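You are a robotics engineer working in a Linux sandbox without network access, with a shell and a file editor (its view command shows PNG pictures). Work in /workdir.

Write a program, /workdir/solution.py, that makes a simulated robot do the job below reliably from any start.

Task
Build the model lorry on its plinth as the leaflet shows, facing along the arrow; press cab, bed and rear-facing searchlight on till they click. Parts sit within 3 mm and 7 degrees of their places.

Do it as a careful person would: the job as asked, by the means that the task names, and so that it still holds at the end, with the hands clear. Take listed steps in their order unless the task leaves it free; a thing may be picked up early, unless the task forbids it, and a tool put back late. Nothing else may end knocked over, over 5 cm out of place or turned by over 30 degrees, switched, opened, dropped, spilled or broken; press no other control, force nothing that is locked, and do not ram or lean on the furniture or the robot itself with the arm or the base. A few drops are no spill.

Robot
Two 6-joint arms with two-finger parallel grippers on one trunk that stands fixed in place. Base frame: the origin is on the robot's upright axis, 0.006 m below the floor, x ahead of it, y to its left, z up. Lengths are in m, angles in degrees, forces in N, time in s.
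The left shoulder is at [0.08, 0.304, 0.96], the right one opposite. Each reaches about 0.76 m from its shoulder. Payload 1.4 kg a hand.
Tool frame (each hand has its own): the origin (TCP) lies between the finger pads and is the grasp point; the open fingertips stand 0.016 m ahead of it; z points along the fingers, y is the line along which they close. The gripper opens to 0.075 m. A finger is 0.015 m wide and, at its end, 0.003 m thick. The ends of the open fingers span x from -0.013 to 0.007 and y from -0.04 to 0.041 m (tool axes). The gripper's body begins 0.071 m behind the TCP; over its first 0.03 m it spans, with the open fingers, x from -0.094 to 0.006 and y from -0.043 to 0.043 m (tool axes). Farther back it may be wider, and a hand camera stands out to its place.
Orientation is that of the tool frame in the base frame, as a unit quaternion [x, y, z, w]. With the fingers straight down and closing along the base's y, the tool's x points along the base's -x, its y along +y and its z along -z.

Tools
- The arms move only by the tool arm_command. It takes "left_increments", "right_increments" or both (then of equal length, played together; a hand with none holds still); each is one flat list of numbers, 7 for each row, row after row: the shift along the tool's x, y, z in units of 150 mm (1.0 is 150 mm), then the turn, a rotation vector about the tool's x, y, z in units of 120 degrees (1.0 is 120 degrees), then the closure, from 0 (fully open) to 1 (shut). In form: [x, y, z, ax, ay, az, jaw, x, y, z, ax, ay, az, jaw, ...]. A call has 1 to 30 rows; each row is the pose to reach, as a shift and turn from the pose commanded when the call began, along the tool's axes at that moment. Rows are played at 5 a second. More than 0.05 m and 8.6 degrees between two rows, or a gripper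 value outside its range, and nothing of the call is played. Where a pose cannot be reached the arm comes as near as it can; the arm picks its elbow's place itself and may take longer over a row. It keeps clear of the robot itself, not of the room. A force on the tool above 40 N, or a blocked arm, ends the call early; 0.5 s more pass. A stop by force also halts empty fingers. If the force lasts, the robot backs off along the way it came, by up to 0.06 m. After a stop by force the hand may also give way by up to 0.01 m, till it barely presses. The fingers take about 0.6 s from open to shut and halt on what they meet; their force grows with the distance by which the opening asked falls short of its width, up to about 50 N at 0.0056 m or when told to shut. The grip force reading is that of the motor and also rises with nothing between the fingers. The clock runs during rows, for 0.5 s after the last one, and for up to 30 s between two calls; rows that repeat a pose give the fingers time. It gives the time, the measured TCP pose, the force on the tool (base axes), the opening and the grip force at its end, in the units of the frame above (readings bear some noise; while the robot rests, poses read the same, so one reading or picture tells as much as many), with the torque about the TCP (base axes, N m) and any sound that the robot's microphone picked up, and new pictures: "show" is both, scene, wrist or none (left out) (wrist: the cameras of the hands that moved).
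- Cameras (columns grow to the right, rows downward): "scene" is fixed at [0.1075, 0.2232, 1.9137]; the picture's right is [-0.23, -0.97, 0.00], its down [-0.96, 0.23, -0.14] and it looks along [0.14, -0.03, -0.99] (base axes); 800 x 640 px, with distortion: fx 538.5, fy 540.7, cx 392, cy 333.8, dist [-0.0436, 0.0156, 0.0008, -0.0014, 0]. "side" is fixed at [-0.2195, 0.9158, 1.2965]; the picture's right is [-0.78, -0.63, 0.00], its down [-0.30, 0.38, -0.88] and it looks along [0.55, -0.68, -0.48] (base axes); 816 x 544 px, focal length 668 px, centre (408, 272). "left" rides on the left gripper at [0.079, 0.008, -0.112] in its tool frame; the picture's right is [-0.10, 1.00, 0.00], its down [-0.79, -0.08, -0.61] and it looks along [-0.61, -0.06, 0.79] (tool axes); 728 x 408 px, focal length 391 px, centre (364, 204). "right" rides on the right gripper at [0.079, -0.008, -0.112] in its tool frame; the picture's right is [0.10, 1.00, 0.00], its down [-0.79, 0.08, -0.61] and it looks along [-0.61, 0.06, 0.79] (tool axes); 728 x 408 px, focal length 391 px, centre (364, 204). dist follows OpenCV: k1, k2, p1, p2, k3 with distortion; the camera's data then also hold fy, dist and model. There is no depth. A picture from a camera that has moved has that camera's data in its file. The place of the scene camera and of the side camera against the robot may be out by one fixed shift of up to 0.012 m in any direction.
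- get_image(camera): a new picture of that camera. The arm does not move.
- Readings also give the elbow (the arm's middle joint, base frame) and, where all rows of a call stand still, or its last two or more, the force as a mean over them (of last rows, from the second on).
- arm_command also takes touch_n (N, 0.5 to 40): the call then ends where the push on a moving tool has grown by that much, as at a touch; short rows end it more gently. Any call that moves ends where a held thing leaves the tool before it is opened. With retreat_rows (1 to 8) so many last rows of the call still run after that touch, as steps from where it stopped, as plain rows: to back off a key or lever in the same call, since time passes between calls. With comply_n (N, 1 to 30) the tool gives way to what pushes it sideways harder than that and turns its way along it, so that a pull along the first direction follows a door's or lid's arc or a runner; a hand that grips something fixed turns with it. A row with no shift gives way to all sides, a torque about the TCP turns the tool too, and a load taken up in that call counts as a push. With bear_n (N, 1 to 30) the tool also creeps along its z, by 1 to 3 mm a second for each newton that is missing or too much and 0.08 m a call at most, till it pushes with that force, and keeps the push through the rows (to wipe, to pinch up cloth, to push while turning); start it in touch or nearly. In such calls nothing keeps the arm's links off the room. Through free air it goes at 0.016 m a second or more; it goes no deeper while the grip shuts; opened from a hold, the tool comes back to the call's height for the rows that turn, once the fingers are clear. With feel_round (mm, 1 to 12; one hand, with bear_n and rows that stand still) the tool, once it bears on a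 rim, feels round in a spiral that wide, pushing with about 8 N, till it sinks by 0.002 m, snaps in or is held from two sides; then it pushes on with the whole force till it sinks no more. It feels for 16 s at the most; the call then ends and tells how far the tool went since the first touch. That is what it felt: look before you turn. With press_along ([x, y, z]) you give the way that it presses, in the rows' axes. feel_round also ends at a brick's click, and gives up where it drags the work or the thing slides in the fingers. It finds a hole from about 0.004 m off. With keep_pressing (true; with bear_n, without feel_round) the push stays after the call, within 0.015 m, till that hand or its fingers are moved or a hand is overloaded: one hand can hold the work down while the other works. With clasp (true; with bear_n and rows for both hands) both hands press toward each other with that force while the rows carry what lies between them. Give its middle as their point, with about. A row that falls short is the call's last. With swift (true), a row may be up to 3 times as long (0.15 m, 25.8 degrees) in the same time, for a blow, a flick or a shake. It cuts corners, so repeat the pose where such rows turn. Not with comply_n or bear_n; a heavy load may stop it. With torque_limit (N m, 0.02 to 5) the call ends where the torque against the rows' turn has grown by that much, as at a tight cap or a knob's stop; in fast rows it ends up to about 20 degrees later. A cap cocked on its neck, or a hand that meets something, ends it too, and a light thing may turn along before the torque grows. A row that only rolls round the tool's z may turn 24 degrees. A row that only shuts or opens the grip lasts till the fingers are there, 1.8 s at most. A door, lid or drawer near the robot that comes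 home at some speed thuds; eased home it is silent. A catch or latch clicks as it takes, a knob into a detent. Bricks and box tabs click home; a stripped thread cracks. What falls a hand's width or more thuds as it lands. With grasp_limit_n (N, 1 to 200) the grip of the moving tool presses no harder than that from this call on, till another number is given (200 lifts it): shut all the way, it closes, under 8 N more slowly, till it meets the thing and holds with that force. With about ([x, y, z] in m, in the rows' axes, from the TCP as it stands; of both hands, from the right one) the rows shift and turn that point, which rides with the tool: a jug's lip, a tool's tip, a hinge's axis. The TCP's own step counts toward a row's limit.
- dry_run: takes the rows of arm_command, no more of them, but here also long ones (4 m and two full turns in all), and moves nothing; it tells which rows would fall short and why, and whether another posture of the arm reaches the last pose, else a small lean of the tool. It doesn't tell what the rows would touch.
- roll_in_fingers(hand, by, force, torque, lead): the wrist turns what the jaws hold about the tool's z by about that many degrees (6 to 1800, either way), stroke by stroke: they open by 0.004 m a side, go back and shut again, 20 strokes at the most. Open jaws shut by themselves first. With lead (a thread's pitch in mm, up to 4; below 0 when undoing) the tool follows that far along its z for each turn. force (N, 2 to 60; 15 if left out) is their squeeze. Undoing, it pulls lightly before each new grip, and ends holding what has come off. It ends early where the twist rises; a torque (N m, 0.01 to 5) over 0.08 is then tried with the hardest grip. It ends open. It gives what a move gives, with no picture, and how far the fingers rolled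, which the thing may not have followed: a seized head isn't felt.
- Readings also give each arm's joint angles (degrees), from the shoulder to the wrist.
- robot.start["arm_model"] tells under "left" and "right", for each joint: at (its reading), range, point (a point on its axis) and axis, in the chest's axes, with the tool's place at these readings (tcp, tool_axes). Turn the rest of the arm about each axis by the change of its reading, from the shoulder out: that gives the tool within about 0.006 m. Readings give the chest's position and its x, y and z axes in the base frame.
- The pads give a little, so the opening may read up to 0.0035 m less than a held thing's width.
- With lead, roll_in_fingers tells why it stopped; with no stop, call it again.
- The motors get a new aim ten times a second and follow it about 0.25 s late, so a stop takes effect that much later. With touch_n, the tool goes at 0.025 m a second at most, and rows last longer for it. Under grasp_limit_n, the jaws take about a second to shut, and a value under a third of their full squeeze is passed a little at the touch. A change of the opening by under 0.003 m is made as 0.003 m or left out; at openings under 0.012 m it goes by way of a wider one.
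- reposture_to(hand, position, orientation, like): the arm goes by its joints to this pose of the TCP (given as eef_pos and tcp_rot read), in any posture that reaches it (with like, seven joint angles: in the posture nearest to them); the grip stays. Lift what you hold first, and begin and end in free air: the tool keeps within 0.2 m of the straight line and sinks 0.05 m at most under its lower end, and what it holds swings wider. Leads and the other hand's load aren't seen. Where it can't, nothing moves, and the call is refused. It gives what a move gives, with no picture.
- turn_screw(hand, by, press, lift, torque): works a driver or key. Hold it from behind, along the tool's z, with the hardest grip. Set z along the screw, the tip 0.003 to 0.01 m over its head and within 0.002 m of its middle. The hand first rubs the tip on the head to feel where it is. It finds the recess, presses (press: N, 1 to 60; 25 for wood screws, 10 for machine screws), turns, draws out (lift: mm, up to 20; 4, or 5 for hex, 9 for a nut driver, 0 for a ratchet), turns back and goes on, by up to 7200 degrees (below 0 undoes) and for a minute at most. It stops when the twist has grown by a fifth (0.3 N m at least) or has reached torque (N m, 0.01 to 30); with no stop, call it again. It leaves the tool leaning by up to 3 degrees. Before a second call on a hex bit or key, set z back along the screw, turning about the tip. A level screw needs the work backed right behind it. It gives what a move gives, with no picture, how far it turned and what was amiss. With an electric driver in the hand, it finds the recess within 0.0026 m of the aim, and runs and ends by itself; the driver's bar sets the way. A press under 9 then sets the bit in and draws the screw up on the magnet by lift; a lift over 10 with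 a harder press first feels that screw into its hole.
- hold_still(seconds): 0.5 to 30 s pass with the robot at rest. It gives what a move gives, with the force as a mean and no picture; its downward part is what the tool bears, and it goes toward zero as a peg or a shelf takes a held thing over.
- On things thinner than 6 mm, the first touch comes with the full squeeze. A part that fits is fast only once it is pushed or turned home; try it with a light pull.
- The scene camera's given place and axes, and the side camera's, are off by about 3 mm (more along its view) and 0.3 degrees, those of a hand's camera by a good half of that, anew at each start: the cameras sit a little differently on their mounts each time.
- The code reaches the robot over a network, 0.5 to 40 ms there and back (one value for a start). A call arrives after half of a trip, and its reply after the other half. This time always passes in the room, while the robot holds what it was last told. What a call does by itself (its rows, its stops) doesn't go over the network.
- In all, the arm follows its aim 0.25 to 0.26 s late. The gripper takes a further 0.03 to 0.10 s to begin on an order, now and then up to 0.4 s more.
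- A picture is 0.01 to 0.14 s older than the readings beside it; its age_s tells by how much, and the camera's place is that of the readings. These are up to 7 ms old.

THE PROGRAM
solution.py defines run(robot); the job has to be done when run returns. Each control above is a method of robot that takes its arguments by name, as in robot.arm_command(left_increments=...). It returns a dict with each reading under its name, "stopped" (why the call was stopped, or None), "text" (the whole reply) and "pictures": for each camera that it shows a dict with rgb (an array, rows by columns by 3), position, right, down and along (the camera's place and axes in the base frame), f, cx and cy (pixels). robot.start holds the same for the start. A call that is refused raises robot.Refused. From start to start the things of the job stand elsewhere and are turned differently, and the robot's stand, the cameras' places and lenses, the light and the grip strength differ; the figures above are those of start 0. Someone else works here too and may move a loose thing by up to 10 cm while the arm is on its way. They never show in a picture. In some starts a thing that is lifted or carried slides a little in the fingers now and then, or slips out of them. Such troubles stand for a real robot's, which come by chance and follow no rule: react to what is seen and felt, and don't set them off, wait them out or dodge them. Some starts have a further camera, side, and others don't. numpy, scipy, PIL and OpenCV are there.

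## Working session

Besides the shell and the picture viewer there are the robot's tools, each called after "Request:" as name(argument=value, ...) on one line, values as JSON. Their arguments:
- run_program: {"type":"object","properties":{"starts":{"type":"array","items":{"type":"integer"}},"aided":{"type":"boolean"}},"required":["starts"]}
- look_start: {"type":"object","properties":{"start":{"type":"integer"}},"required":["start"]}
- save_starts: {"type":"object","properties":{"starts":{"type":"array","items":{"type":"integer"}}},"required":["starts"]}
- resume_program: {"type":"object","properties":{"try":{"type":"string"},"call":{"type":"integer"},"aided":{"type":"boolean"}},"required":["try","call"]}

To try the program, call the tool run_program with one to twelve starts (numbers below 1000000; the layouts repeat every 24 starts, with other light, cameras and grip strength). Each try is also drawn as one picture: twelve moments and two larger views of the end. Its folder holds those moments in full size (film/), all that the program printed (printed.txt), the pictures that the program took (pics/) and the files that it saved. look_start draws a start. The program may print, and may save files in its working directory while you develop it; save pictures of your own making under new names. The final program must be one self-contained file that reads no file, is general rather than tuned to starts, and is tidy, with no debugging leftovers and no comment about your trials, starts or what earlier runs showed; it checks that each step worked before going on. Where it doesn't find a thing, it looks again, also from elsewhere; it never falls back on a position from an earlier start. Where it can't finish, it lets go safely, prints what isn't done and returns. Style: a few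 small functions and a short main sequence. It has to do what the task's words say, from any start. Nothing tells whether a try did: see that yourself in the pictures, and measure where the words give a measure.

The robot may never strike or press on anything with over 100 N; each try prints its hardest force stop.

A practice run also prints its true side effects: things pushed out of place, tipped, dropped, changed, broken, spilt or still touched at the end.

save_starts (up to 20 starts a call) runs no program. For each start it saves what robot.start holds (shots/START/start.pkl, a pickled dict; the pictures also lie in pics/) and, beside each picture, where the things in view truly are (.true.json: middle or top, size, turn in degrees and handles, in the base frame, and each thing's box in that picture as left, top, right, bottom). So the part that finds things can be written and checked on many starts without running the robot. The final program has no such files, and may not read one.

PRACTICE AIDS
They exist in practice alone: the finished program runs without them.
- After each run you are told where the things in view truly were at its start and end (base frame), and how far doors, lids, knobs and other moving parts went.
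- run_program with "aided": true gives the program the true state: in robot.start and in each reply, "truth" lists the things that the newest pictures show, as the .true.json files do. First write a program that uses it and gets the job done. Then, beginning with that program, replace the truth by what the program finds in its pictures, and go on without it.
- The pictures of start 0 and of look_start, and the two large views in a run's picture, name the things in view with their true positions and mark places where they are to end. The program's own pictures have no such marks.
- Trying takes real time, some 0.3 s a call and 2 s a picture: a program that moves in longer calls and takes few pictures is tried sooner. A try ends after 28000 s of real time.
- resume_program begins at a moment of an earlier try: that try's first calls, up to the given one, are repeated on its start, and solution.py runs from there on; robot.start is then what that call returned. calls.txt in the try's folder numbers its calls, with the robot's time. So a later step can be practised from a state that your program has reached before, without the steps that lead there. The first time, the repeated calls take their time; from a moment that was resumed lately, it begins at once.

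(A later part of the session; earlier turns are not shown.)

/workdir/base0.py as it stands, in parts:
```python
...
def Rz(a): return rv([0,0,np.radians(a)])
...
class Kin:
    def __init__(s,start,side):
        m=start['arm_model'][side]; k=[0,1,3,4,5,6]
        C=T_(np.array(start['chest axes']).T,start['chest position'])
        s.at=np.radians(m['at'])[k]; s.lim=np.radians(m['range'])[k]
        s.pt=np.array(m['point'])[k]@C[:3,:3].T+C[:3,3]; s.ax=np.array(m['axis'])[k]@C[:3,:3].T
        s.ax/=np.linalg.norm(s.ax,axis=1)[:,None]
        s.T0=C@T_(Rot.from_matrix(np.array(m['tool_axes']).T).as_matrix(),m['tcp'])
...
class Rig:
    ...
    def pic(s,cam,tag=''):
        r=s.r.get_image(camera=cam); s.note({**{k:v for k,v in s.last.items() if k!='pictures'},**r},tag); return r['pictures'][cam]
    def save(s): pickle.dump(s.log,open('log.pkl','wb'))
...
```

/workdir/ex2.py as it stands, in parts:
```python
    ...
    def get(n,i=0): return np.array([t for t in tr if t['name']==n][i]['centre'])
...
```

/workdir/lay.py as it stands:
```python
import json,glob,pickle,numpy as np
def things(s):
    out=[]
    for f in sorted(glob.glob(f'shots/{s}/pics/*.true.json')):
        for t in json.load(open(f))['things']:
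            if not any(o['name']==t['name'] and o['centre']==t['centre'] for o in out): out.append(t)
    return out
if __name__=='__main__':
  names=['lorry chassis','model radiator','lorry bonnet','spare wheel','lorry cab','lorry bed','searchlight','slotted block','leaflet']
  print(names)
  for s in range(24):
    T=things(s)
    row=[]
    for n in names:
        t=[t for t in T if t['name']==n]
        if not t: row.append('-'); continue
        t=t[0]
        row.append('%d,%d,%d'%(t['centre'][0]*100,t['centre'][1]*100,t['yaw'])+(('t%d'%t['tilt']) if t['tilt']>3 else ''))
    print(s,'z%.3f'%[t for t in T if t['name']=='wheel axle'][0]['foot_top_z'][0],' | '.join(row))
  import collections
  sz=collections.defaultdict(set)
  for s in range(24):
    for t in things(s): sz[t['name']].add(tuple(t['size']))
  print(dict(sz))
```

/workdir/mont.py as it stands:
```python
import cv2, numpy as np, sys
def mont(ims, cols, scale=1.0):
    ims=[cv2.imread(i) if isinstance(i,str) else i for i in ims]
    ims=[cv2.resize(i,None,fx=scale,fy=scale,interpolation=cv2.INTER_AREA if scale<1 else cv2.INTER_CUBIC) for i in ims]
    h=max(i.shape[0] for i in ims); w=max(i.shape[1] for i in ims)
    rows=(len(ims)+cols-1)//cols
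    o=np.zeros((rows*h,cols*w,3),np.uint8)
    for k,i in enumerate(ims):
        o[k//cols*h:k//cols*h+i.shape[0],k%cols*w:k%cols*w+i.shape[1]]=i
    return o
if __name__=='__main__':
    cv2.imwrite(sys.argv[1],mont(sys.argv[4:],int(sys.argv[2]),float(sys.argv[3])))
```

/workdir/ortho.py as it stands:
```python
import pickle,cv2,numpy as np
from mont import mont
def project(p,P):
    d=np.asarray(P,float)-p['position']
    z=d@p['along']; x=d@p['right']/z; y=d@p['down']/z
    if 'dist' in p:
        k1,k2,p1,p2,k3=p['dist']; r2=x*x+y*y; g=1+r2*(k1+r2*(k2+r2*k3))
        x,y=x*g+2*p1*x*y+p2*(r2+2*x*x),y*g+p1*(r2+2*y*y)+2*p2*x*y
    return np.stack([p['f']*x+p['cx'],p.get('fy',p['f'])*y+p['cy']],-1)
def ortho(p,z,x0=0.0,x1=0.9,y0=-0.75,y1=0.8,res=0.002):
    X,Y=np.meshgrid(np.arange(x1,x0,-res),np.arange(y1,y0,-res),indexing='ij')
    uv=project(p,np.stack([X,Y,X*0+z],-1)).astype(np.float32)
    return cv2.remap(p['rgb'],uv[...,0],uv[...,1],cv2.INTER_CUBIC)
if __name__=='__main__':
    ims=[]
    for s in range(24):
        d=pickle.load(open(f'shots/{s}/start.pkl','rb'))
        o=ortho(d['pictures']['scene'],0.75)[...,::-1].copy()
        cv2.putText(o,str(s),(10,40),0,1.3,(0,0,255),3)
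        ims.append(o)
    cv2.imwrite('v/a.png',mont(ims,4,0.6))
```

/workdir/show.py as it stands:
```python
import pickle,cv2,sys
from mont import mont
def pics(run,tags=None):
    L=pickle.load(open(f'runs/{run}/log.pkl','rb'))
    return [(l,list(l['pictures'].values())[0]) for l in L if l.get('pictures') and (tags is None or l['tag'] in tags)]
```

View /workdir/v/a.png

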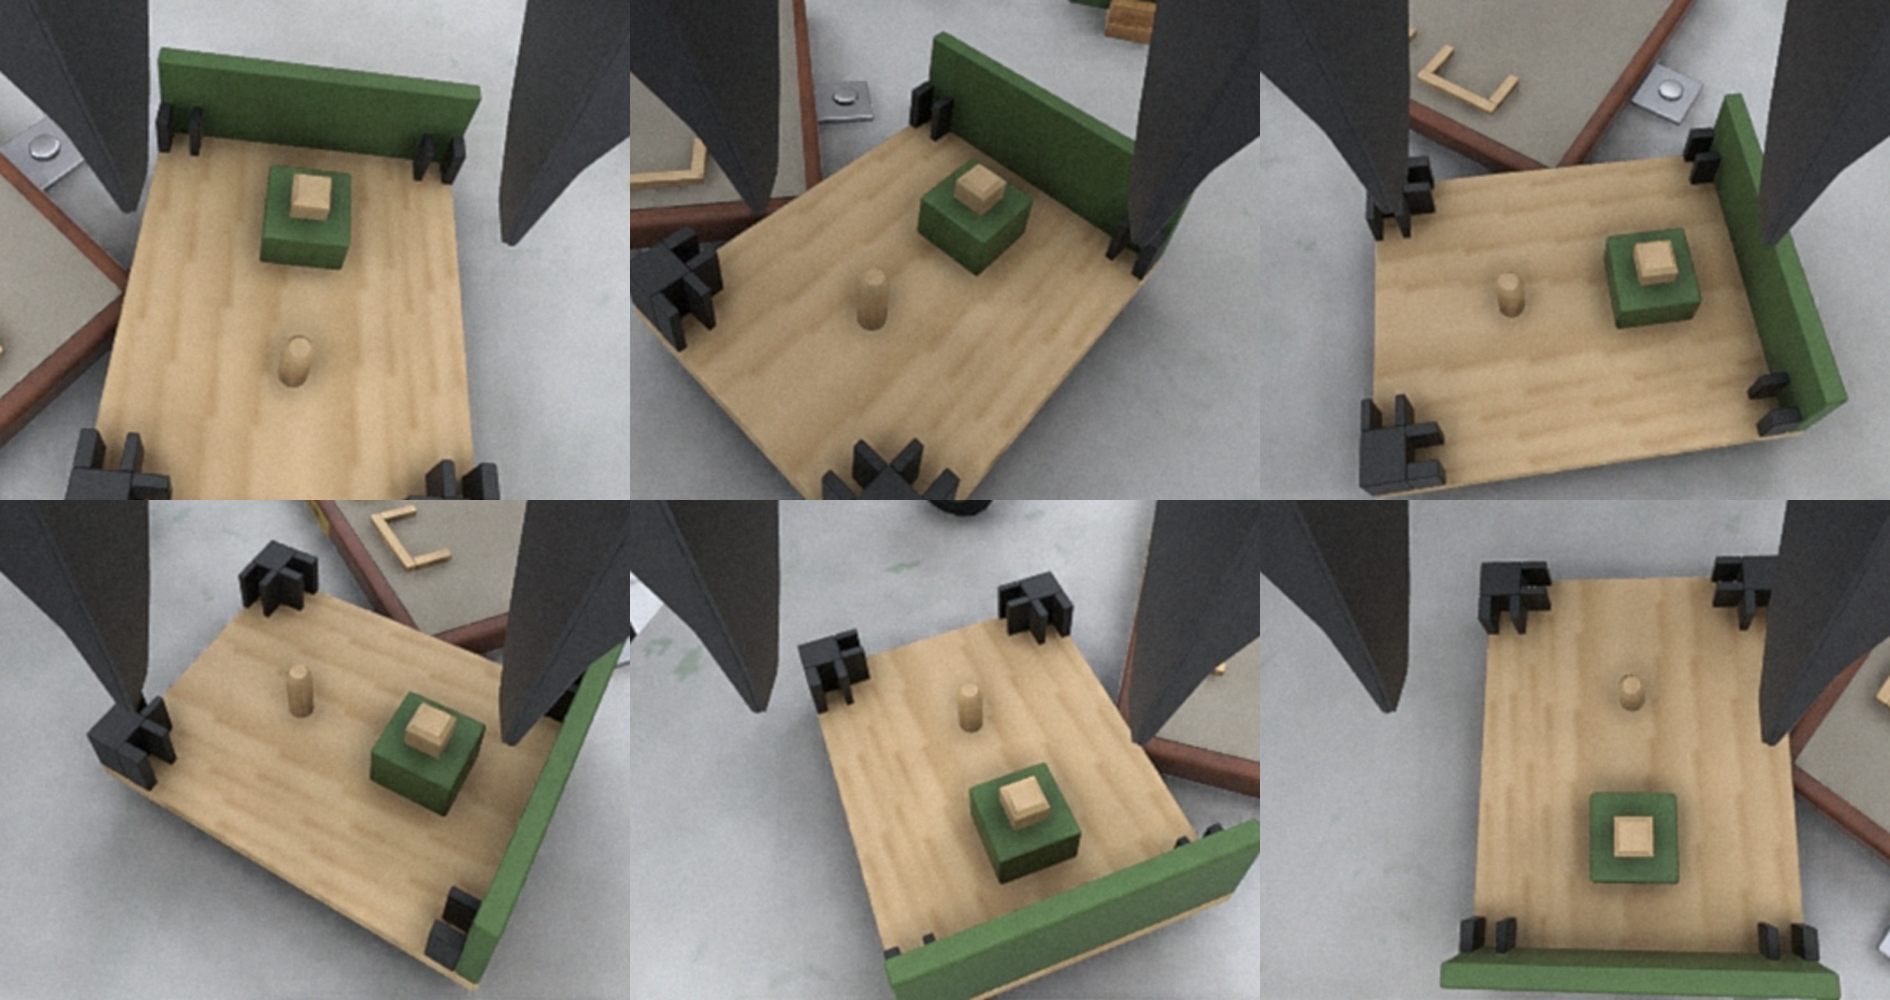

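View /workdir/v/b.png

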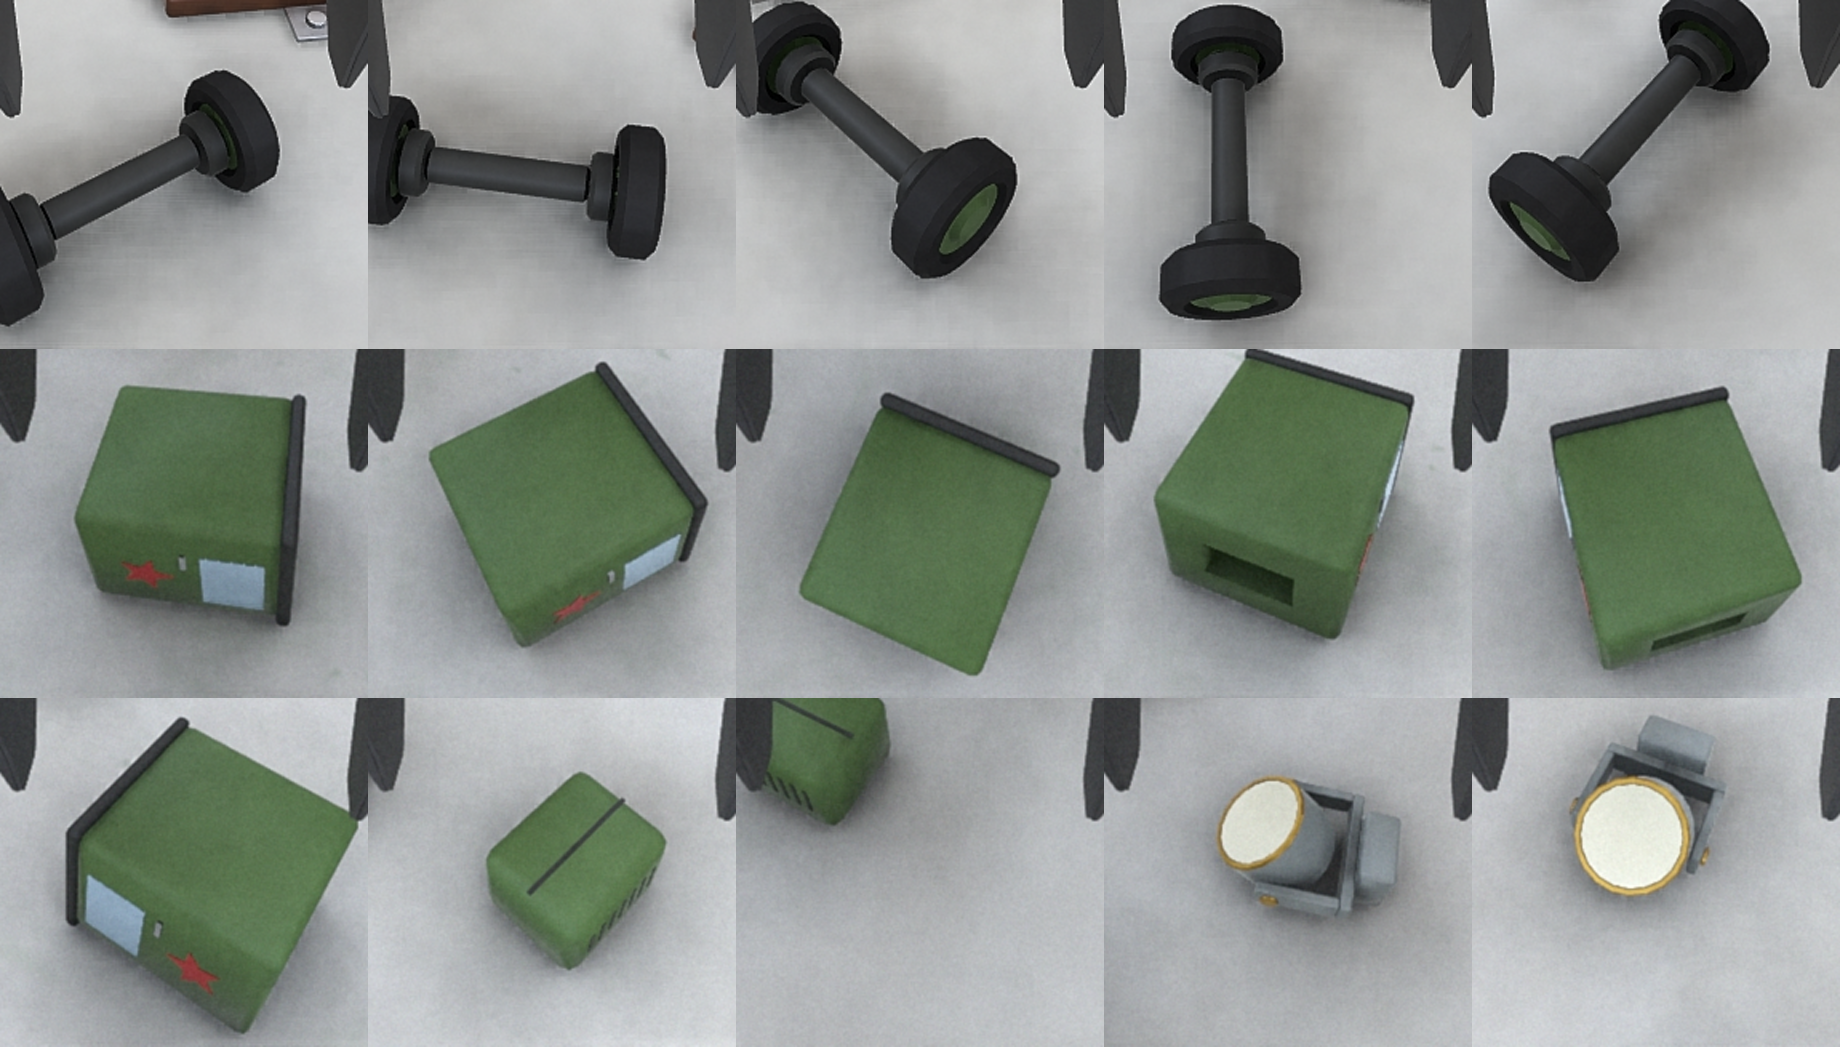

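```bash
cd /workdir; python3 - <<'E'
from show import *
P=pics('004_start0',['chassis','plinth'])
print([l['tag'] for l,p in P])
cv2.imwrite('v/a.png',mont([P[i][1]['rgb'][::-1,::-1,::-1][110:,90:650] for i in (0,2,3,5,7,8,10,11)],2,1.6))
E
```

```text
['chassis', 'chassis', 'chassis', 'chassis', 'chassis', 'chassis', 'chassis', 'chassis', 'chassis', 'plinth', 'plinth', 'plinth', 'plinth', 'plinth']
```

View /workdir/v/a.png

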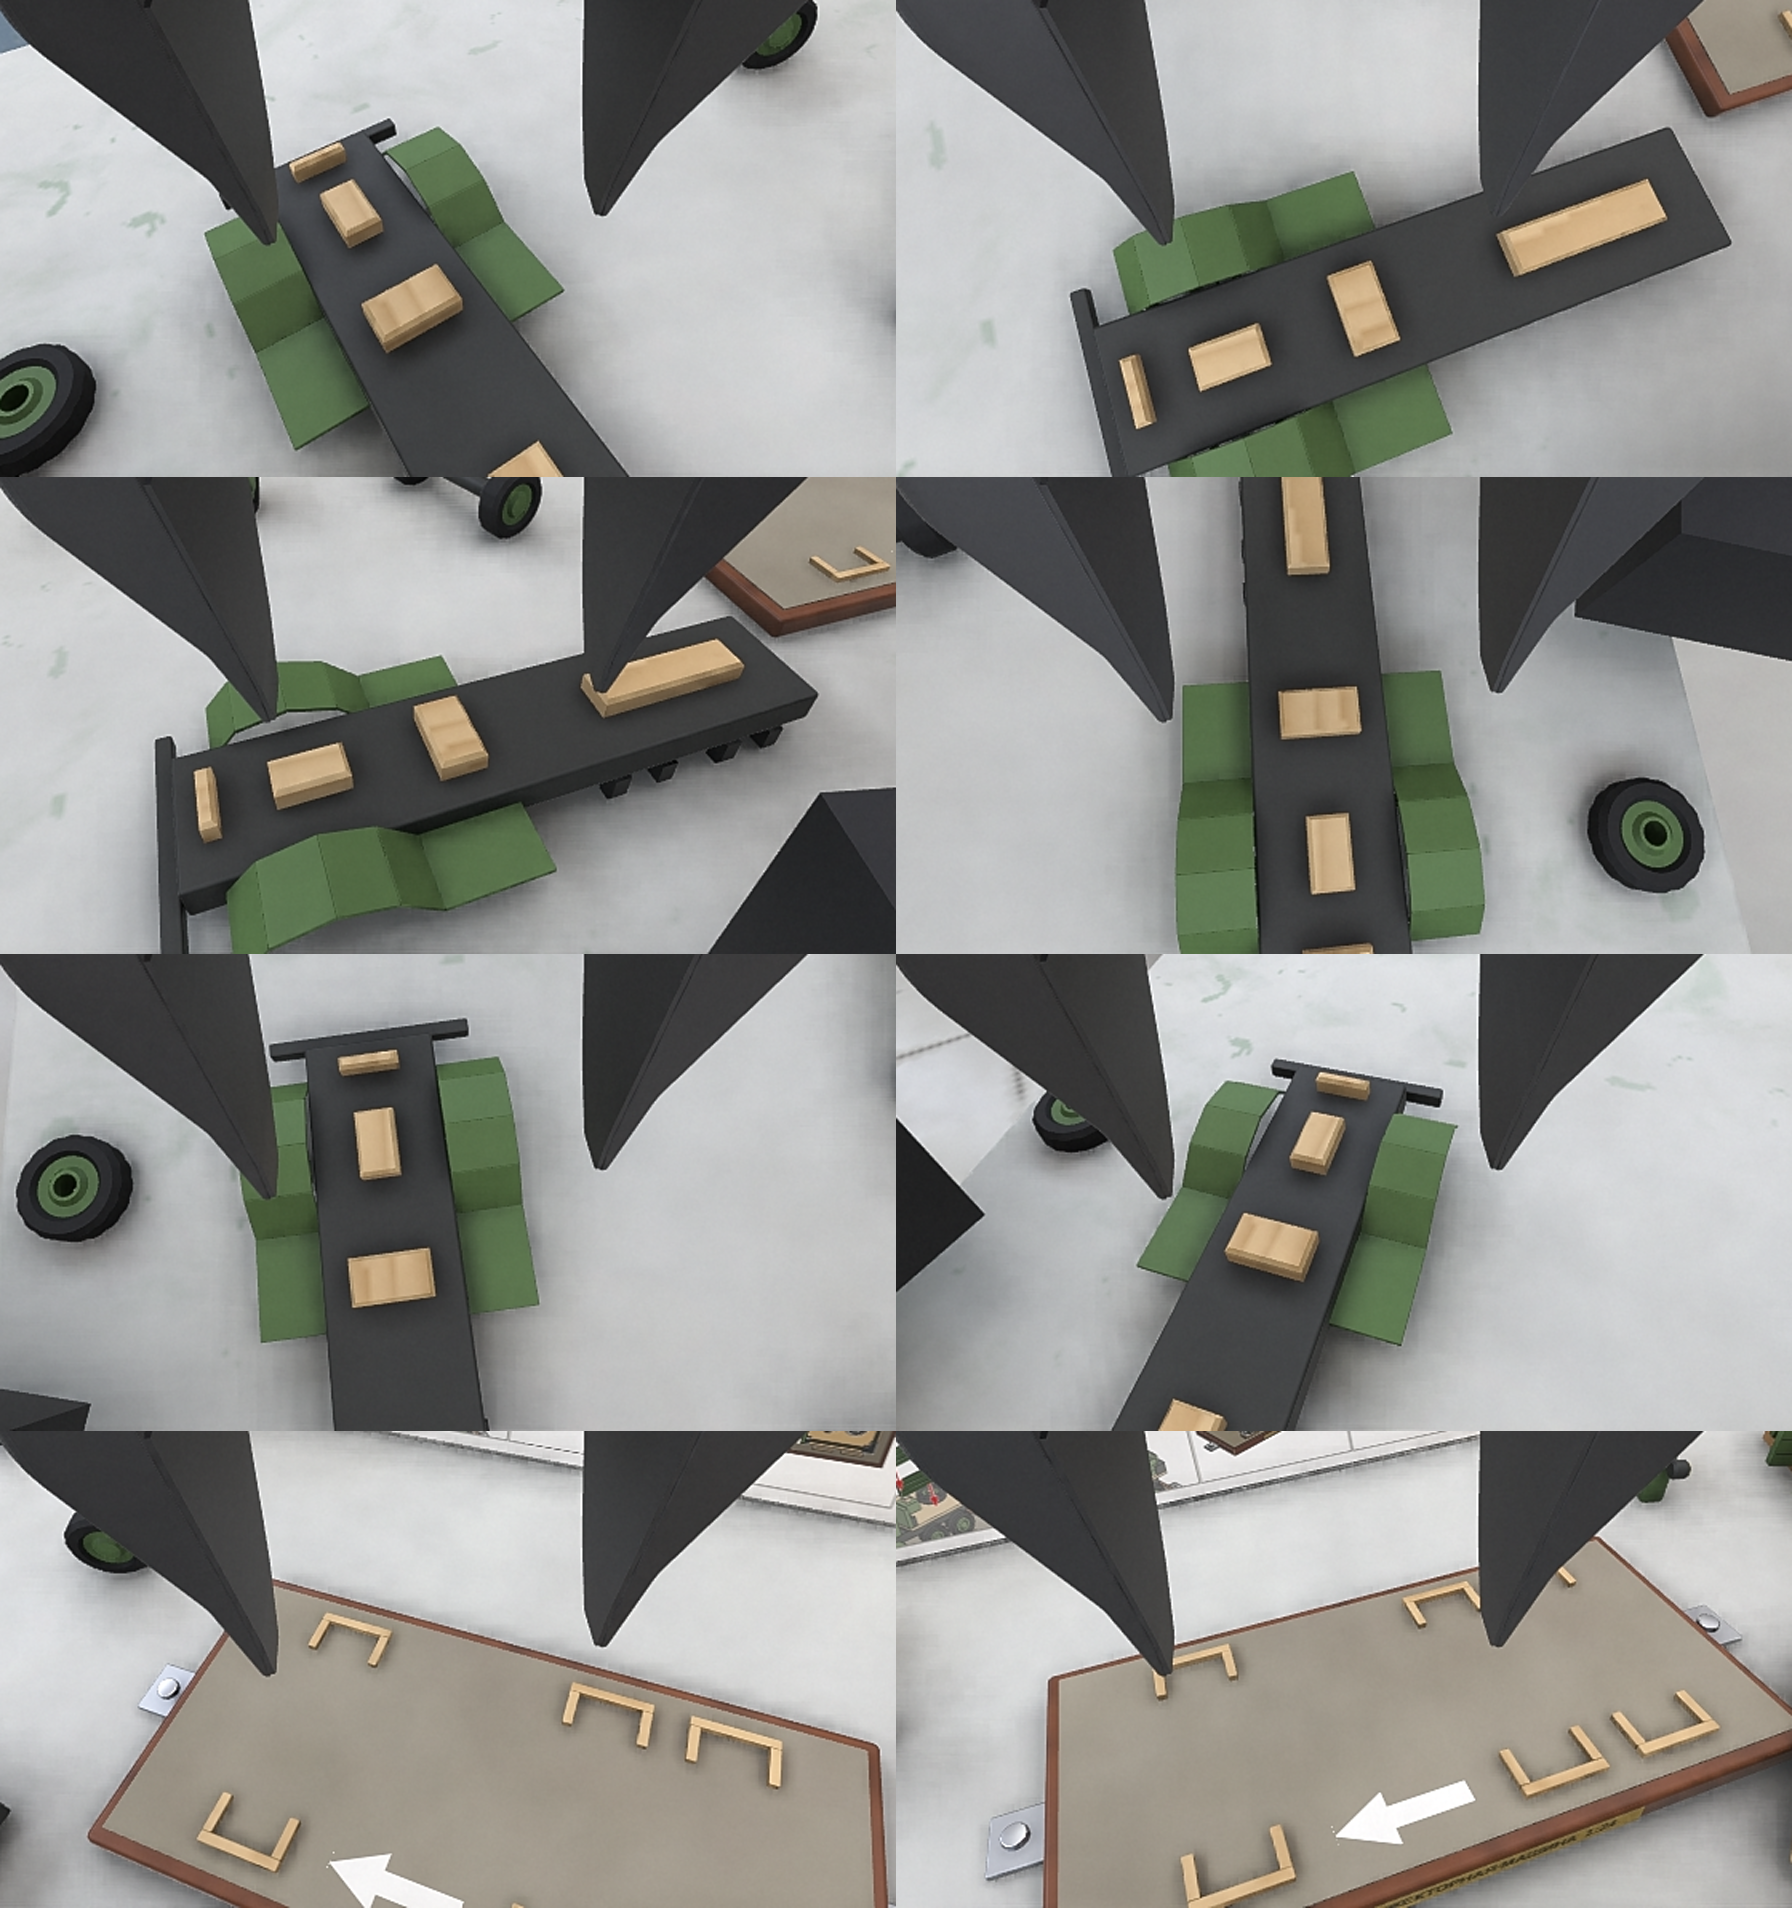

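```bash
cd /workdir
cat > avg.py <<'E'
from ortho import *
from lay import things
from base0 import Rz
def patch(p,c,yaw,z,hx,hy,res=.00025):
    X,Y=np.meshgrid(np.arange(-hx,hx,res),np.arange(hy,-hy,-res))
    P=np.stack([X,Y,0*X],-1)@Rz(yaw).T+[c[0],c[1],z]
    uv=project(p,P).astype(np.float32)
    return cv2.remap(p['rgb'],uv[...,0],uv[...,1],cv2.INTER_CUBIC)
def grid(im,hx,hy,res=.00025,st=10):
    im=np.ascontiguousarray(im[...,::-1]).astype(np.uint8)
    for x in range(-300,301,st):
        for y in range(-300,301,st):
            cv2.circle(im,(int((x/1000+hx)/res),int((hy-y/1000)/res)),2 if x%50==0 and y%50==0 else 1,(255,0,0),-1)
    return im
if __name__=='__main__':
  out=[]
  for s in (1,2):
    d=pickle.load(open(f'shots/{s}/start.pkl','rb')); p=d['pictures']['scene']; T=things(s); z=T[0]['foot_top_z'][0]
    o=patch(p,[.45,0],0,z+.012,.4,.4,.001).astype(float)
    m=((o[...,0]>1.35*o[...,1])&(o[...,0]>60)&(o[...,1]<1.45*o[...,2])).astype(np.uint8)
    n,l,st,_=cv2.connectedComponentsWithStats(cv2.dilate(m,np.ones((5,5))))
    k=1+np.argmax(st[1:,2]*st[1:,3]); r=cv2.minAreaRect(np.argwhere((l==k)&(m>0))[:,::-1].astype(np.float32)); print(r)
    c=[.05+r[0][0]/1000,.4-r[0][1]/1000]; yaw=-r[2]+(90 if r[1][0]<r[1][1] else 180)
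    if s==2: out.append(grid(patch(p,c,yaw,z+.012,.17,.08),.17,.08))
    t=[t for t in T if t['name']=='lorry chassis'][0]
    if s==1: out.append(grid(patch(p,t['centre'],t['yaw']+180,z+.024,.17,.08),.17,.08))
  cv2.imwrite('v/a.png',mont(out,1))
E
python3 avg.py
```

```text
((359.39727783203125, 431.0791015625), (280.7806701660156, 136.57797241210938), 85.75154113769531)
((457.86138916015625, 368.84686279296875), (279.0426330566406, 135.18301391601562), 86.00909423828125)
```

View /workdir/v/a.png

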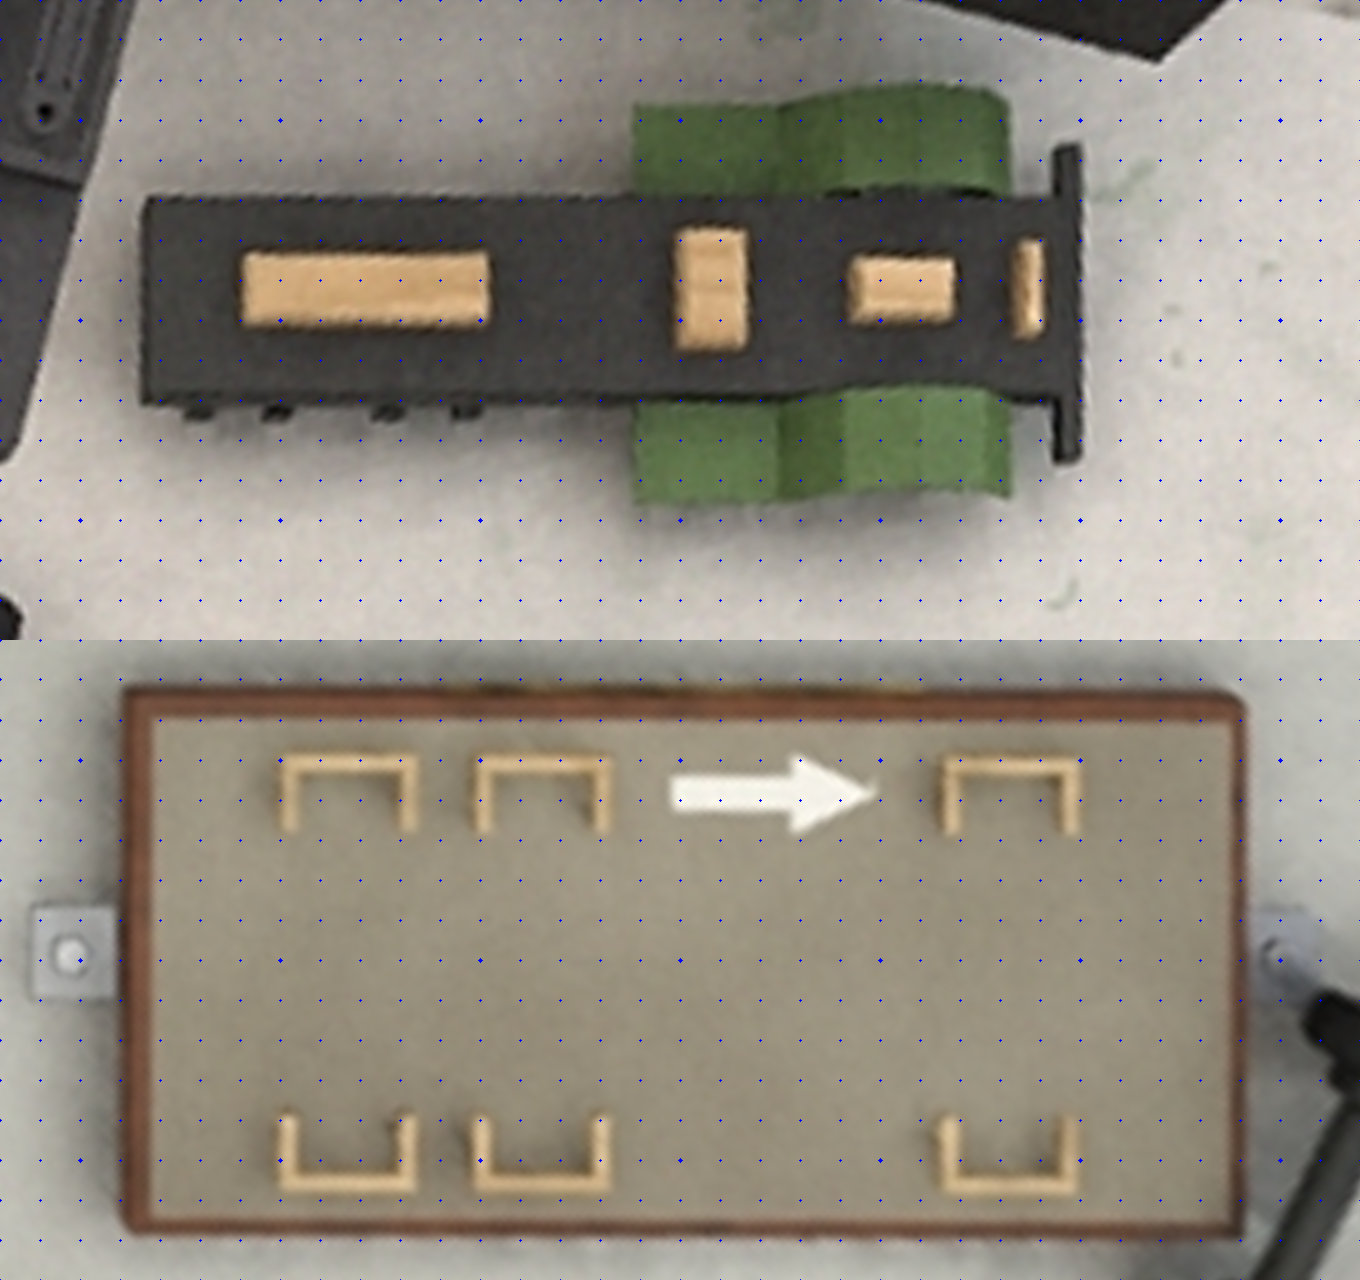

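```bash
cd /workdir; mkdir -p src; cat > src/a_geo.py <<'E'
"""Builds the model lorry on its plinth, part by part in the leaflet's order.

Lengths are in mm and poses are 4x4 matrices. Things are found by fitting their shapes to the
pictures. The lorry's frame lies on the middle of the plinth's top, x along the arrow, z up.
"""
import itertools

import cv2
import numpy as np
from scipy.spatial import ConvexHull
from scipy.spatial.transform import Rotation

norm = np.linalg.norm
X, Y, Z = np.eye(3)


# ---------------------------------------------------------------- poses

def pose(rotation=np.eye(3), place=(0, 0, 0)):
    T = np.eye(4)
    T[:3, :3], T[:3, 3] = rotation, place
    return T


def shift(x=0.0, y=0.0, z=0.0):
    return pose(place=(x, y, z))


def rot(vector):
    return cv2.Rodrigues(np.asarray(vector, float))[0]


def turn(axis, degrees):
    return pose(rot(np.radians(degrees) * np.asarray(axis)))


def inv(T):
    return pose(T[:3, :3].T, -T[:3, :3].T @ T[:3, 3])


def apply(T, points):
    return np.asarray(points) @ T[:3, :3].T + T[:3, 3]


def rotvec(R):
    v = np.array([R[2, 1] - R[1, 2], R[0, 2] - R[2, 0], R[1, 0] - R[0, 1]]) / 2
    cos = (R[0, 0] + R[1, 1] + R[2, 2] - 1) / 2
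    if cos < -0.99:
        return Rotation.from_matrix(R[:3, :3]).as_rotvec()
    return v * np.arctan2(norm(v), cos) / max(norm(v), 1e-12)


def nudged(T, step):
    """T shifted by step[:3] and turned about its own origin by step[3:], both in the outer axes."""
    return pose(rot(step[3:]) @ T[:3, :3], T[:3, 3] + step[:3])


def between(A, B):
    """The step that nudges A to B."""
    return np.r_[B[:3, 3] - A[:3, 3], rotvec(B[:3, :3] @ A[:3, :3].T)]


def apart(A, B):
    step = between(A, B)
    return norm(step[:3]), np.degrees(norm(step[3:]))


def lever(arm):
    """Maps a step about one point to the same motion about a point that lies `arm` farther on."""
    M = np.eye(6)
    M[:3, 3:] = np.cross(np.eye(3), arm).T
    return M


def spread(mm, degrees):
    """Covariance of a step with these standard deviations."""
    return np.diag(np.r_[np.ones(3) * mm, np.ones(3) * np.radians(degrees)] ** 2)


# ---------------------------------------------------------------- shapes

class Solid:
    """A convex piece of one colour."""

    def __init__(self, points, colour):
        hull = ConvexHull(np.asarray(points, float))
        self.planes, face = np.unique(hull.equations.round(4), axis=0, return_inverse=True)
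        self.points, self.colour = hull.points[hull.vertices], np.array(colour, float)
        self.centre = (self.points.min(0) + self.points.max(0)) / 2
        self.radius = norm(self.points - self.centre, axis=1).max()
        face = face.ravel()
        i, k = np.nonzero(face[:, None] < face[hull.neighbors])
        self.edges = hull.points[np.c_[hull.simplices[i, (k + 1) % 3], hull.simplices[i, (k + 2) % 3]]]
        self.sides = self.planes[np.c_[face[i], face[hull.neighbors[i, k]]]]


class Shape:
    def __init__(self, solids):
        self.solids = solids
        self.edges = np.concatenate([s.edges for s in solids])
        self.sides = np.concatenate([s.sides for s in solids])
        self.hull = Solid(np.concatenate([s.points for s in solids]), (0, 0, 0))


def box(x, y, z, colour, T=np.eye(4)):
    return Solid(apply(T, list(itertools.product(x, y, z))), colour)


def both(half, middle=0.0):
    return middle - half, middle + half


def tenon(x, y, z, bevel, colour):
    top = itertools.product((x[0] + bevel, x[1] - bevel), (y[0] + bevel, y[1] - bevel), z[1:])
    return Solid([*itertools.product(x, y, (z[0], z[1] - bevel)), *top], colour)


def rounded(x, y, z, radius, colour):
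    ball = np.array([v for v in itertools.product((-1, -0.58, 0, 0.58, 1), repeat=3) if max(np.abs(v)) == 1
                     and (0 in v or min(np.abs(v)) == 1)])
    cores = np.array(list(itertools.product(*[(a + radius, b - radius) for a, b in (x, y, z)])))
    return Solid((cores[:, None] + radius * ball / norm(ball, axis=1)[:, None]).reshape(-1, 3), colour)


def lathe(profile, colour, T=np.eye(4), facets=20):
    """A body of revolution about z; the profile lists (radius, height)."""
    angles = np.arange(facets) * 2 * np.pi / facets
    return Solid(apply(T, [(r * np.cos(a), r * np.sin(a), z) for r, z in profile for a in angles]), colour)


def prism(outline, z, colour, T=np.eye(4)):
    return Solid(apply(T, [(x, y, h) for x, y in outline for h in z]), colour)


def cast(bodies, eye, rays):
    """Distance, shaded colour and body number of what each unit ray meets among (shape, pose) bodies."""
    depth, which = np.full(len(rays), np.inf), np.full(len(rays), -1)
    colour = np.tile(TABLE, (len(rays), 1))

    def towards(solid, origin, dirs):
        gap = solid.centre - origin
        reach = gap @ gap - solid.radius ** 2
        return np.nonzero(dirs @ gap > (np.sqrt(reach) if reach > 0 else -np.inf))[0]

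    for number, (shape, T) in enumerate(bodies):
        origin, dirs = apply(inv(T), eye), rays @ T[:3, :3]
        near = towards(shape.hull, origin, dirs)
        dirs = dirs[near].astype(np.float32)
        for solid in shape.solids if len(near) else ():
            some = towards(solid, origin, dirs)
            height = (solid.planes[:, :3] @ origin + solid.planes[:, 3]).astype(np.float32)
            front = height > 0
            if not len(some) or not front.any():
                continue
            scaled = (solid.planes[:, :3] / -np.where(height == 0, -1e-6, height)[:, None]).astype(np.float32)
            nearness = scaled[front] @ dirs[some].T
            enter, leave = nearness.min(0), (scaled[~front] @ dirs[some].T).max(0)
            hit = (enter > leave) & (enter > 1 / depth[near[some]])
            index = near[some[hit]]
            up = (solid.planes[front, :3] @ T[2, :3])[nearness[:, hit].argmin(0)]
            depth[index], which[index] = 1 / enter[hit], number
            colour[index] = solid.colour * (0.68 + 0.32 * up)[:, None]
    return depth, colour, which


E
cat > src/c_vision.py <<'E'
# ---------------------------------------------------------------- seeing

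class Picture:
    """An image with the table scaled to white, and the pose T of its camera."""

    def __init__(self, data):
        axes = np.array([data["right"], data["down"], data["along"]]).T
        self.T = pose(Rotation.from_matrix(axes).as_matrix(), 1000 * np.array(data["position"]))
        self.f = np.array([data["f"], data.get("fy", data["f"])])
        self.centre = np.array([data["cx"], data["cy"]]) - 0.5
        self.dist = np.array(data.get("dist", np.zeros(5)), float)
        rgb = np.asarray(data["rgb"], np.float32)
        few = cv2.blur(rgb, (5, 5))[::6, ::6].reshape(-1, 3)
        pale = few[few.min(1) >= 0.86 * few.max(1)]
        pale = pale[np.argsort(pale.sum(1))] if len(pale) > 100 else few[np.argsort(few.sum(1))]
        pale = pale[pale.sum(1) >= 0.75 * pale[int(0.93 * len(pale))].sum()]
        self.rgb = rgb / np.maximum(np.median(pale, 0), 1)

    @property
    def eye(self):
        return self.T[:3, 3]

    def distort(self, p):
        k1, k2, p1, p2, k3 = self.dist
        x, y, r2 = p[..., 0], p[..., 1], (p * p).sum(-1)
        gain = 1 + r2 * (k1 + r2 * (k2 + r2 * k3))
        return np.stack([x * gain + 2 * p1 * x * y + p2 * (r2 + 2 * x * x),
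                         y * gain + 2 * p2 * x * y + p1 * (r2 + 2 * y * y)], -1)

    def project(self, points):
        p = apply(inv(self.T), points)
        p = p[..., :2] / np.maximum(p[..., 2:], 1)
        return (self.distort(p) if self.dist.any() else p) * self.f + self.centre

    def rays(self, pixels):
        p = seen = (np.asarray(pixels, float) - self.centre) / self.f
        for _ in range(4 * self.dist.any()):
            p = p + seen - self.distort(p)
        rays = np.concatenate([p, np.ones_like(p[..., :1])], -1) @ self.T[:3, :3].T
        return rays / norm(rays, axis=-1, keepdims=True)

    def on_level(self, pixels, z):
        rays = self.rays(pixels)
        return self.eye + rays * (z - self.eye[2]) / np.minimum(rays[..., 2:], -1e-3)

    def inside(self, pixels, margin=4):
        return ((pixels > margin) & (pixels < np.array(self.rgb.shape[1::-1]) - 1 - margin)).all(-1)

    def sample(self, pixels):
        return cv2.remap(self.rgb, pixels.astype(np.float32), None, cv2.INTER_CUBIC, borderMode=cv2.BORDER_REPLICATE)


def tone(rgb):
    """Brightness and two hues, scaled so that one material varies by about 1 in each."""
    r, g, b = np.moveaxis(np.log(np.maximum(rgb, 0) + 0.1), -1, 0)
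    return np.stack([(r + g + b) / 0.9, (r - g) / 0.09, (r + g - 2 * b) / 0.28], -1).astype(np.float32)


def likeness(a, b):
    return 1 / (1 + ((a - b) ** 2).sum(-1) / 4) ** 2


def outline(picture, bodies, others, most=700):
    """Points on the bodies' visible edges, the normals in the picture and the colours on either side."""
    edges = []
    for shape, T in bodies:
        front = shape.sides @ np.r_[apply(inv(T), picture.eye), 1] > 0
        sharp = (shape.sides[:, 0, :3] * shape.sides[:, 1, :3]).sum(1) < 0.5
        edges.append(apply(T, shape.edges[(front[:, 0] != front[:, 1]) | (front[:, 0] & sharp)]))
    edges = np.concatenate(edges)
    ends = edges - picture.eye
    ends /= norm(ends, axis=2, keepdims=True)
    run = np.r_[0, np.cumsum(norm(ends[:, 1] - ends[:, 0], axis=1) * picture.f[0] + 1e-9)]
    at = np.interp(np.arange(0.5, run[-1], max(1.5, run[-1] / most / 3)), run, np.arange(len(run)))
    along = np.diff(edges[at.astype(int)], axis=1)[:, 0]
    points = edges[at.astype(int), 0] + along * (at % 1)[:, None]
    pixels = picture.project(points)
    keep = picture.inside(pixels)
    reach = norm(points[keep] - picture.eye, axis=1)
    keep[keep] = cast(bodies + others, picture.eye, (points[keep] - picture.eye) / reach[:, None])[0] > reach - 0.4
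    points, pixels, along = points[keep], pixels[keep], along[keep]
    tangent = picture.project(points + 0.1 * along / norm(along, axis=1)[:, None]) - pixels
    normal = tangent[:, ::-1] * (1, -1) / (norm(tangent, axis=1)[:, None] + 1e-12)
    beside = np.concatenate([pixels - 1.2 * normal, pixels + 1.2 * normal])
    colours = cast(bodies + others, picture.eye, picture.rays(beside))[1].reshape(2, -1, 3)
    keep = norm(tone(colours[0]) - tone(colours[1]), axis=1) > 0.7
    return points[keep], normal[keep], colours[:, keep]


def edge_scores(picture, pixels, normal, colours, reach):
    """How well each place along the normals matches the expected edge, and the exact offsets of the peaks."""
    steps = np.arange(-reach - 2, reach + 3)
    line = pixels[:, None] + steps[:, None] * normal[:, None]
    aside = (normal[:, ::-1] * (1, -1))[:, None]
    seen = sum(picture.sample(line + k * aside) for k in (-1, 0, 1)) / 3
    change = colours[1] - colours[0]
    size = norm(change, axis=1)[:, None]
    slope = np.einsum("nkc,nc->nk", seen[:, 2:] - seen[:, :-2], change / size)
    a, b, c = slope[:, :-2], slope[:, 1:-1], slope[:, 2:]
    tones = tone(seen)
    match = [0.15 + 0.85 * likeness(t, tone(k)[:, None]) for t, k in zip((tones[:, :-4], tones[:, 4:]), colours)]
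    score = np.clip((b - 0.015) / (0.35 * size + 0.03), 0, 1) * match[0] * match[1] * ((b >= a) & (b > c))
    return score, steps[2:-2] + np.clip((c - a) / np.maximum(2 * (2 * b - a - c), 1e-6), -0.5, 0.5)


def edge_motion(picture, points, normal, pivot):
    """Pixels that each edge point moves along its normal for a step about the pivot."""
    here = picture.project(points)
    slide = np.stack([((picture.project(points + 0.1 * axis) - here) * normal).sum(1) * 10 for axis in (X, Y, Z)], 1)
    return np.c_[slide, np.cross(points - pivot, slide)]


class Fit:
    """Refines the pose T of rigidly joined (shape, pose in T) members from the edges in a picture."""
    TRIALS = np.random.default_rng(1).normal(size=(1500, 6)) * np.linspace(0, 1.3, 1500)[:, None] ** 0.5

    def __init__(self, picture, members, guess, cov, others=(), reaches=(10, 4), start=None):
        self.T, self.cov, self.score, self.count = guess if start is None else start, cov, 0.0, 0
        self.info = np.zeros((6, 6))
        for reach in reaches:
            points, normal, colours = outline(picture, [(s, self.T @ T) for s, T in members], list(others))
            if len(points) < 12:
                self.score = 0.0
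                return
            score, offset = edge_scores(picture, picture.project(points), normal, colours, reach)
            J = edge_motion(picture, points, normal, self.T[:3, 3])
            step = self.best_trial(J, score, cov, reach) if reach > 5 else np.zeros(6)
            self.descend(J, score, offset, step, between(guess, self.T), np.linalg.inv(cov), reach)

    def best_trial(self, J, score, cov, reach):
        trials = self.TRIALS @ np.linalg.cholesky(cov).T
        J, score = J[::len(J) // 250 + 1], score[::len(J) // 250 + 1]
        trials *= min(1, 0.6 * reach / np.std(J @ trials.T))
        wide = cv2.GaussianBlur(cv2.dilate(np.pad(score, ((0, 0), (4, 4))), np.ones((1, 3))), (7, 1), 1.2)
        index = np.clip(np.rint(trials @ J.T).astype(int) + reach + 4, 0, 2 * reach + 8)
        return trials[wide[np.arange(len(J)), index].sum(1).argmax()]

    def descend(self, J, score, offset, step, strayed, prior, reach):
        rows = np.arange(len(J))
        for width in np.geomspace(min(reach / 2.5, 3), 0.8, 8):
            miss = offset - (J @ step)[:, None]
            vote = score / (1 + (miss / width) ** 2) ** 2
            best = vote.argmax(1)
            weight = vote[rows, best] * min(1, 300 / len(J))
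            self.info = (J.T * weight) @ J
            self.cov = np.linalg.inv(self.info + prior)
            step = self.cov @ ((J.T * weight) @ offset[rows, best] - prior @ strayed)
        self.T, self.count = nudged(self.T, step), len(J)
        self.score = np.minimum(3 * (score / (1 + (miss / 1.2) ** 4)).max(1), 1).mean()


E
cat > dev.py <<'E'
import glob,pickle,sys,time
from mont import mont
for f in sorted(glob.glob('/workdir/src/[a-y]_*.py')): exec(compile(open(f).read(),f,'exec'))
np.set_printoptions(precision=2,suppress=True,linewidth=170)
def load(run): return pickle.load(open(glob.glob(f'/workdir/runs/{run}*/log.pkl')[0],'rb'))
def overlay(p,bodies,others=(),scale=3,crop=True,flip=True,pad=25,size=None):
    pts,n,c=outline(p,list(bodies),list(others),most=1500); uv=p.project(pts)
    H,W=p.rgb.shape[:2]
    if crop and len(uv): x0,y0=np.maximum(uv.min(0)-pad,0).astype(int); x1,y1=np.minimum(uv.max(0)+pad,[W,H]).astype(int)
    else: x0,y0,x1,y1=0,0,W,H
    if size: scale=min(size[0]/(x1-x0),size[1]/(y1-y0))
    im=cv2.resize(np.clip(np.maximum(p.rgb[y0:y1,x0:x1,::-1],0)**.8*215,0,255).astype(np.uint8),None,fx=scale,fy=scale,interpolation=cv2.INTER_CUBIC)
    for u,v in (uv-[x0,y0]+.5)*scale-.5: cv2.circle(im,(int(round(u*8)),int(round(v*8))),5,(0,0,255),-1,cv2.LINE_AA,3)
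    return im[::-1,::-1].copy() if flip else im
E
python3 - <<'E'
from dev import *
L=[l for l in load('004') if l.get('pictures')]
print([(i,l['tag']) for i,l in enumerate(L)])
# colour clusters
for i in (7,15,21,28,33):
    p=Picture(list(L[i]['pictures'].values())[0]); px=cv2.blur(p.rgb,(3,3))[:260].reshape(-1,3)
    _,lab,c=cv2.kmeans(px,9,None,(3,20,.001),2,cv2.KMEANS_PP_CENTERS); print(L[i]['tag'],[(tuple(float('%.2f'%x) for x in c[k]),int((lab==k).sum()/1000)) for k in np.argsort(c.sum(1))])
E
```

```text
[(0, 'axle'), (1, 'axle'), (2, 'axle'), (3, 'axle'), (4, 'axle'), (5, 'chassis'), (6, 'chassis'), (7, 'chassis'), (8, 'chassis'), (9, 'chassis'), (10, 'chassis'), (11, 'chassis'), (12, 'chassis'), (13, 'chassis'), (14, 'plinth'), (15, 'plinth'), (16, 'plinth'), (17, 'plinth'), (18, 'plinth'), (19, 'cab'), (20, 'cab'), (21, 'cab'), (22, 'cab'), (23, 'cab'), (24, 'cab'), (25, 'bonnet'), (26, 'bonnet'), (27, 'light'), (28, 'light'), (29, 'bed'), (30, 'bed'), (31, 'bed'), (32, 'bed'), (33, 'bed'), (34, 'bed')]
chassis [((0.27, 0.27, 0.26), 7), ((0.33, 0.33, 0.32), 37), ((0.47, 0.54, 0.39), 12), ((0.66, 0.64, 0.61), 5), ((0.76, 0.76, 0.75), 16), ((0.85, 0.84, 0.84), 28), ((1.03, 0.87, 0.67), 5), ((0.93, 0.93, 0.92), 19), ((1.02, 1.02, 1.03), 56)]
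plinth [((0.24, 0.24, 0.24), 10), ((0.34, 0.34, 0.34), 9), ((0.55, 0.43, 0.37), 5), ((0.63, 0.58, 0.54), 7), ((0.74, 0.7, 0.64), 61), ((0.8, 0.79, 0.78), 8), ((0.9, 0.88, 0.86), 12), ((0.96, 0.96, 0.96), 22), ((1.02, 1.02, 1.02), 50)]
cab [((0.31, 0.32, 0.31), 18), ((0.41, 0.47, 0.36), 7), ((0.5, 0.62, 0.43), 20), ((0.69, 0.66, 0.61), 8), ((0.79, 0.79, 0.78), 14), ((1.03, 0.88, 0.68), 10), ((0.9, 0.9, 0.89), 27), ((0.98, 0.98, 0.98), 34), ((1.07, 1.06, 1.06), 47)]
light [((0.25, 0.28, 0.2), 5), ((0.34, 0.35, 0.33), 16), ((0.52, 0.56, 0.49), 5), ((0.7, 0.54, 0.37), 5), ((0.74, 0.73, 0.71), 8), ((0.87, 0.87, 0.86), 18), ((0.96, 0.96, 0.95), 51), ((1.01, 1.01, 1.01), 46), ((1.09, 1.09, 1.08), 31)]
bed [((0.17, 0.16, 0.17), 24), ((0.33, 0.31, 0.3), 17), ((0.52, 0.54, 0.41), 14), ((0.73, 0.66, 0.59), 13), ((0.85, 0.81, 0.77), 28), ((1.05, 0.89, 0.69), 18), ((0.92, 0.92, 0.92), 33), ((1.04, 1.04, 1.03), 25), ((1.17, 1.18, 1.19), 14)]
```

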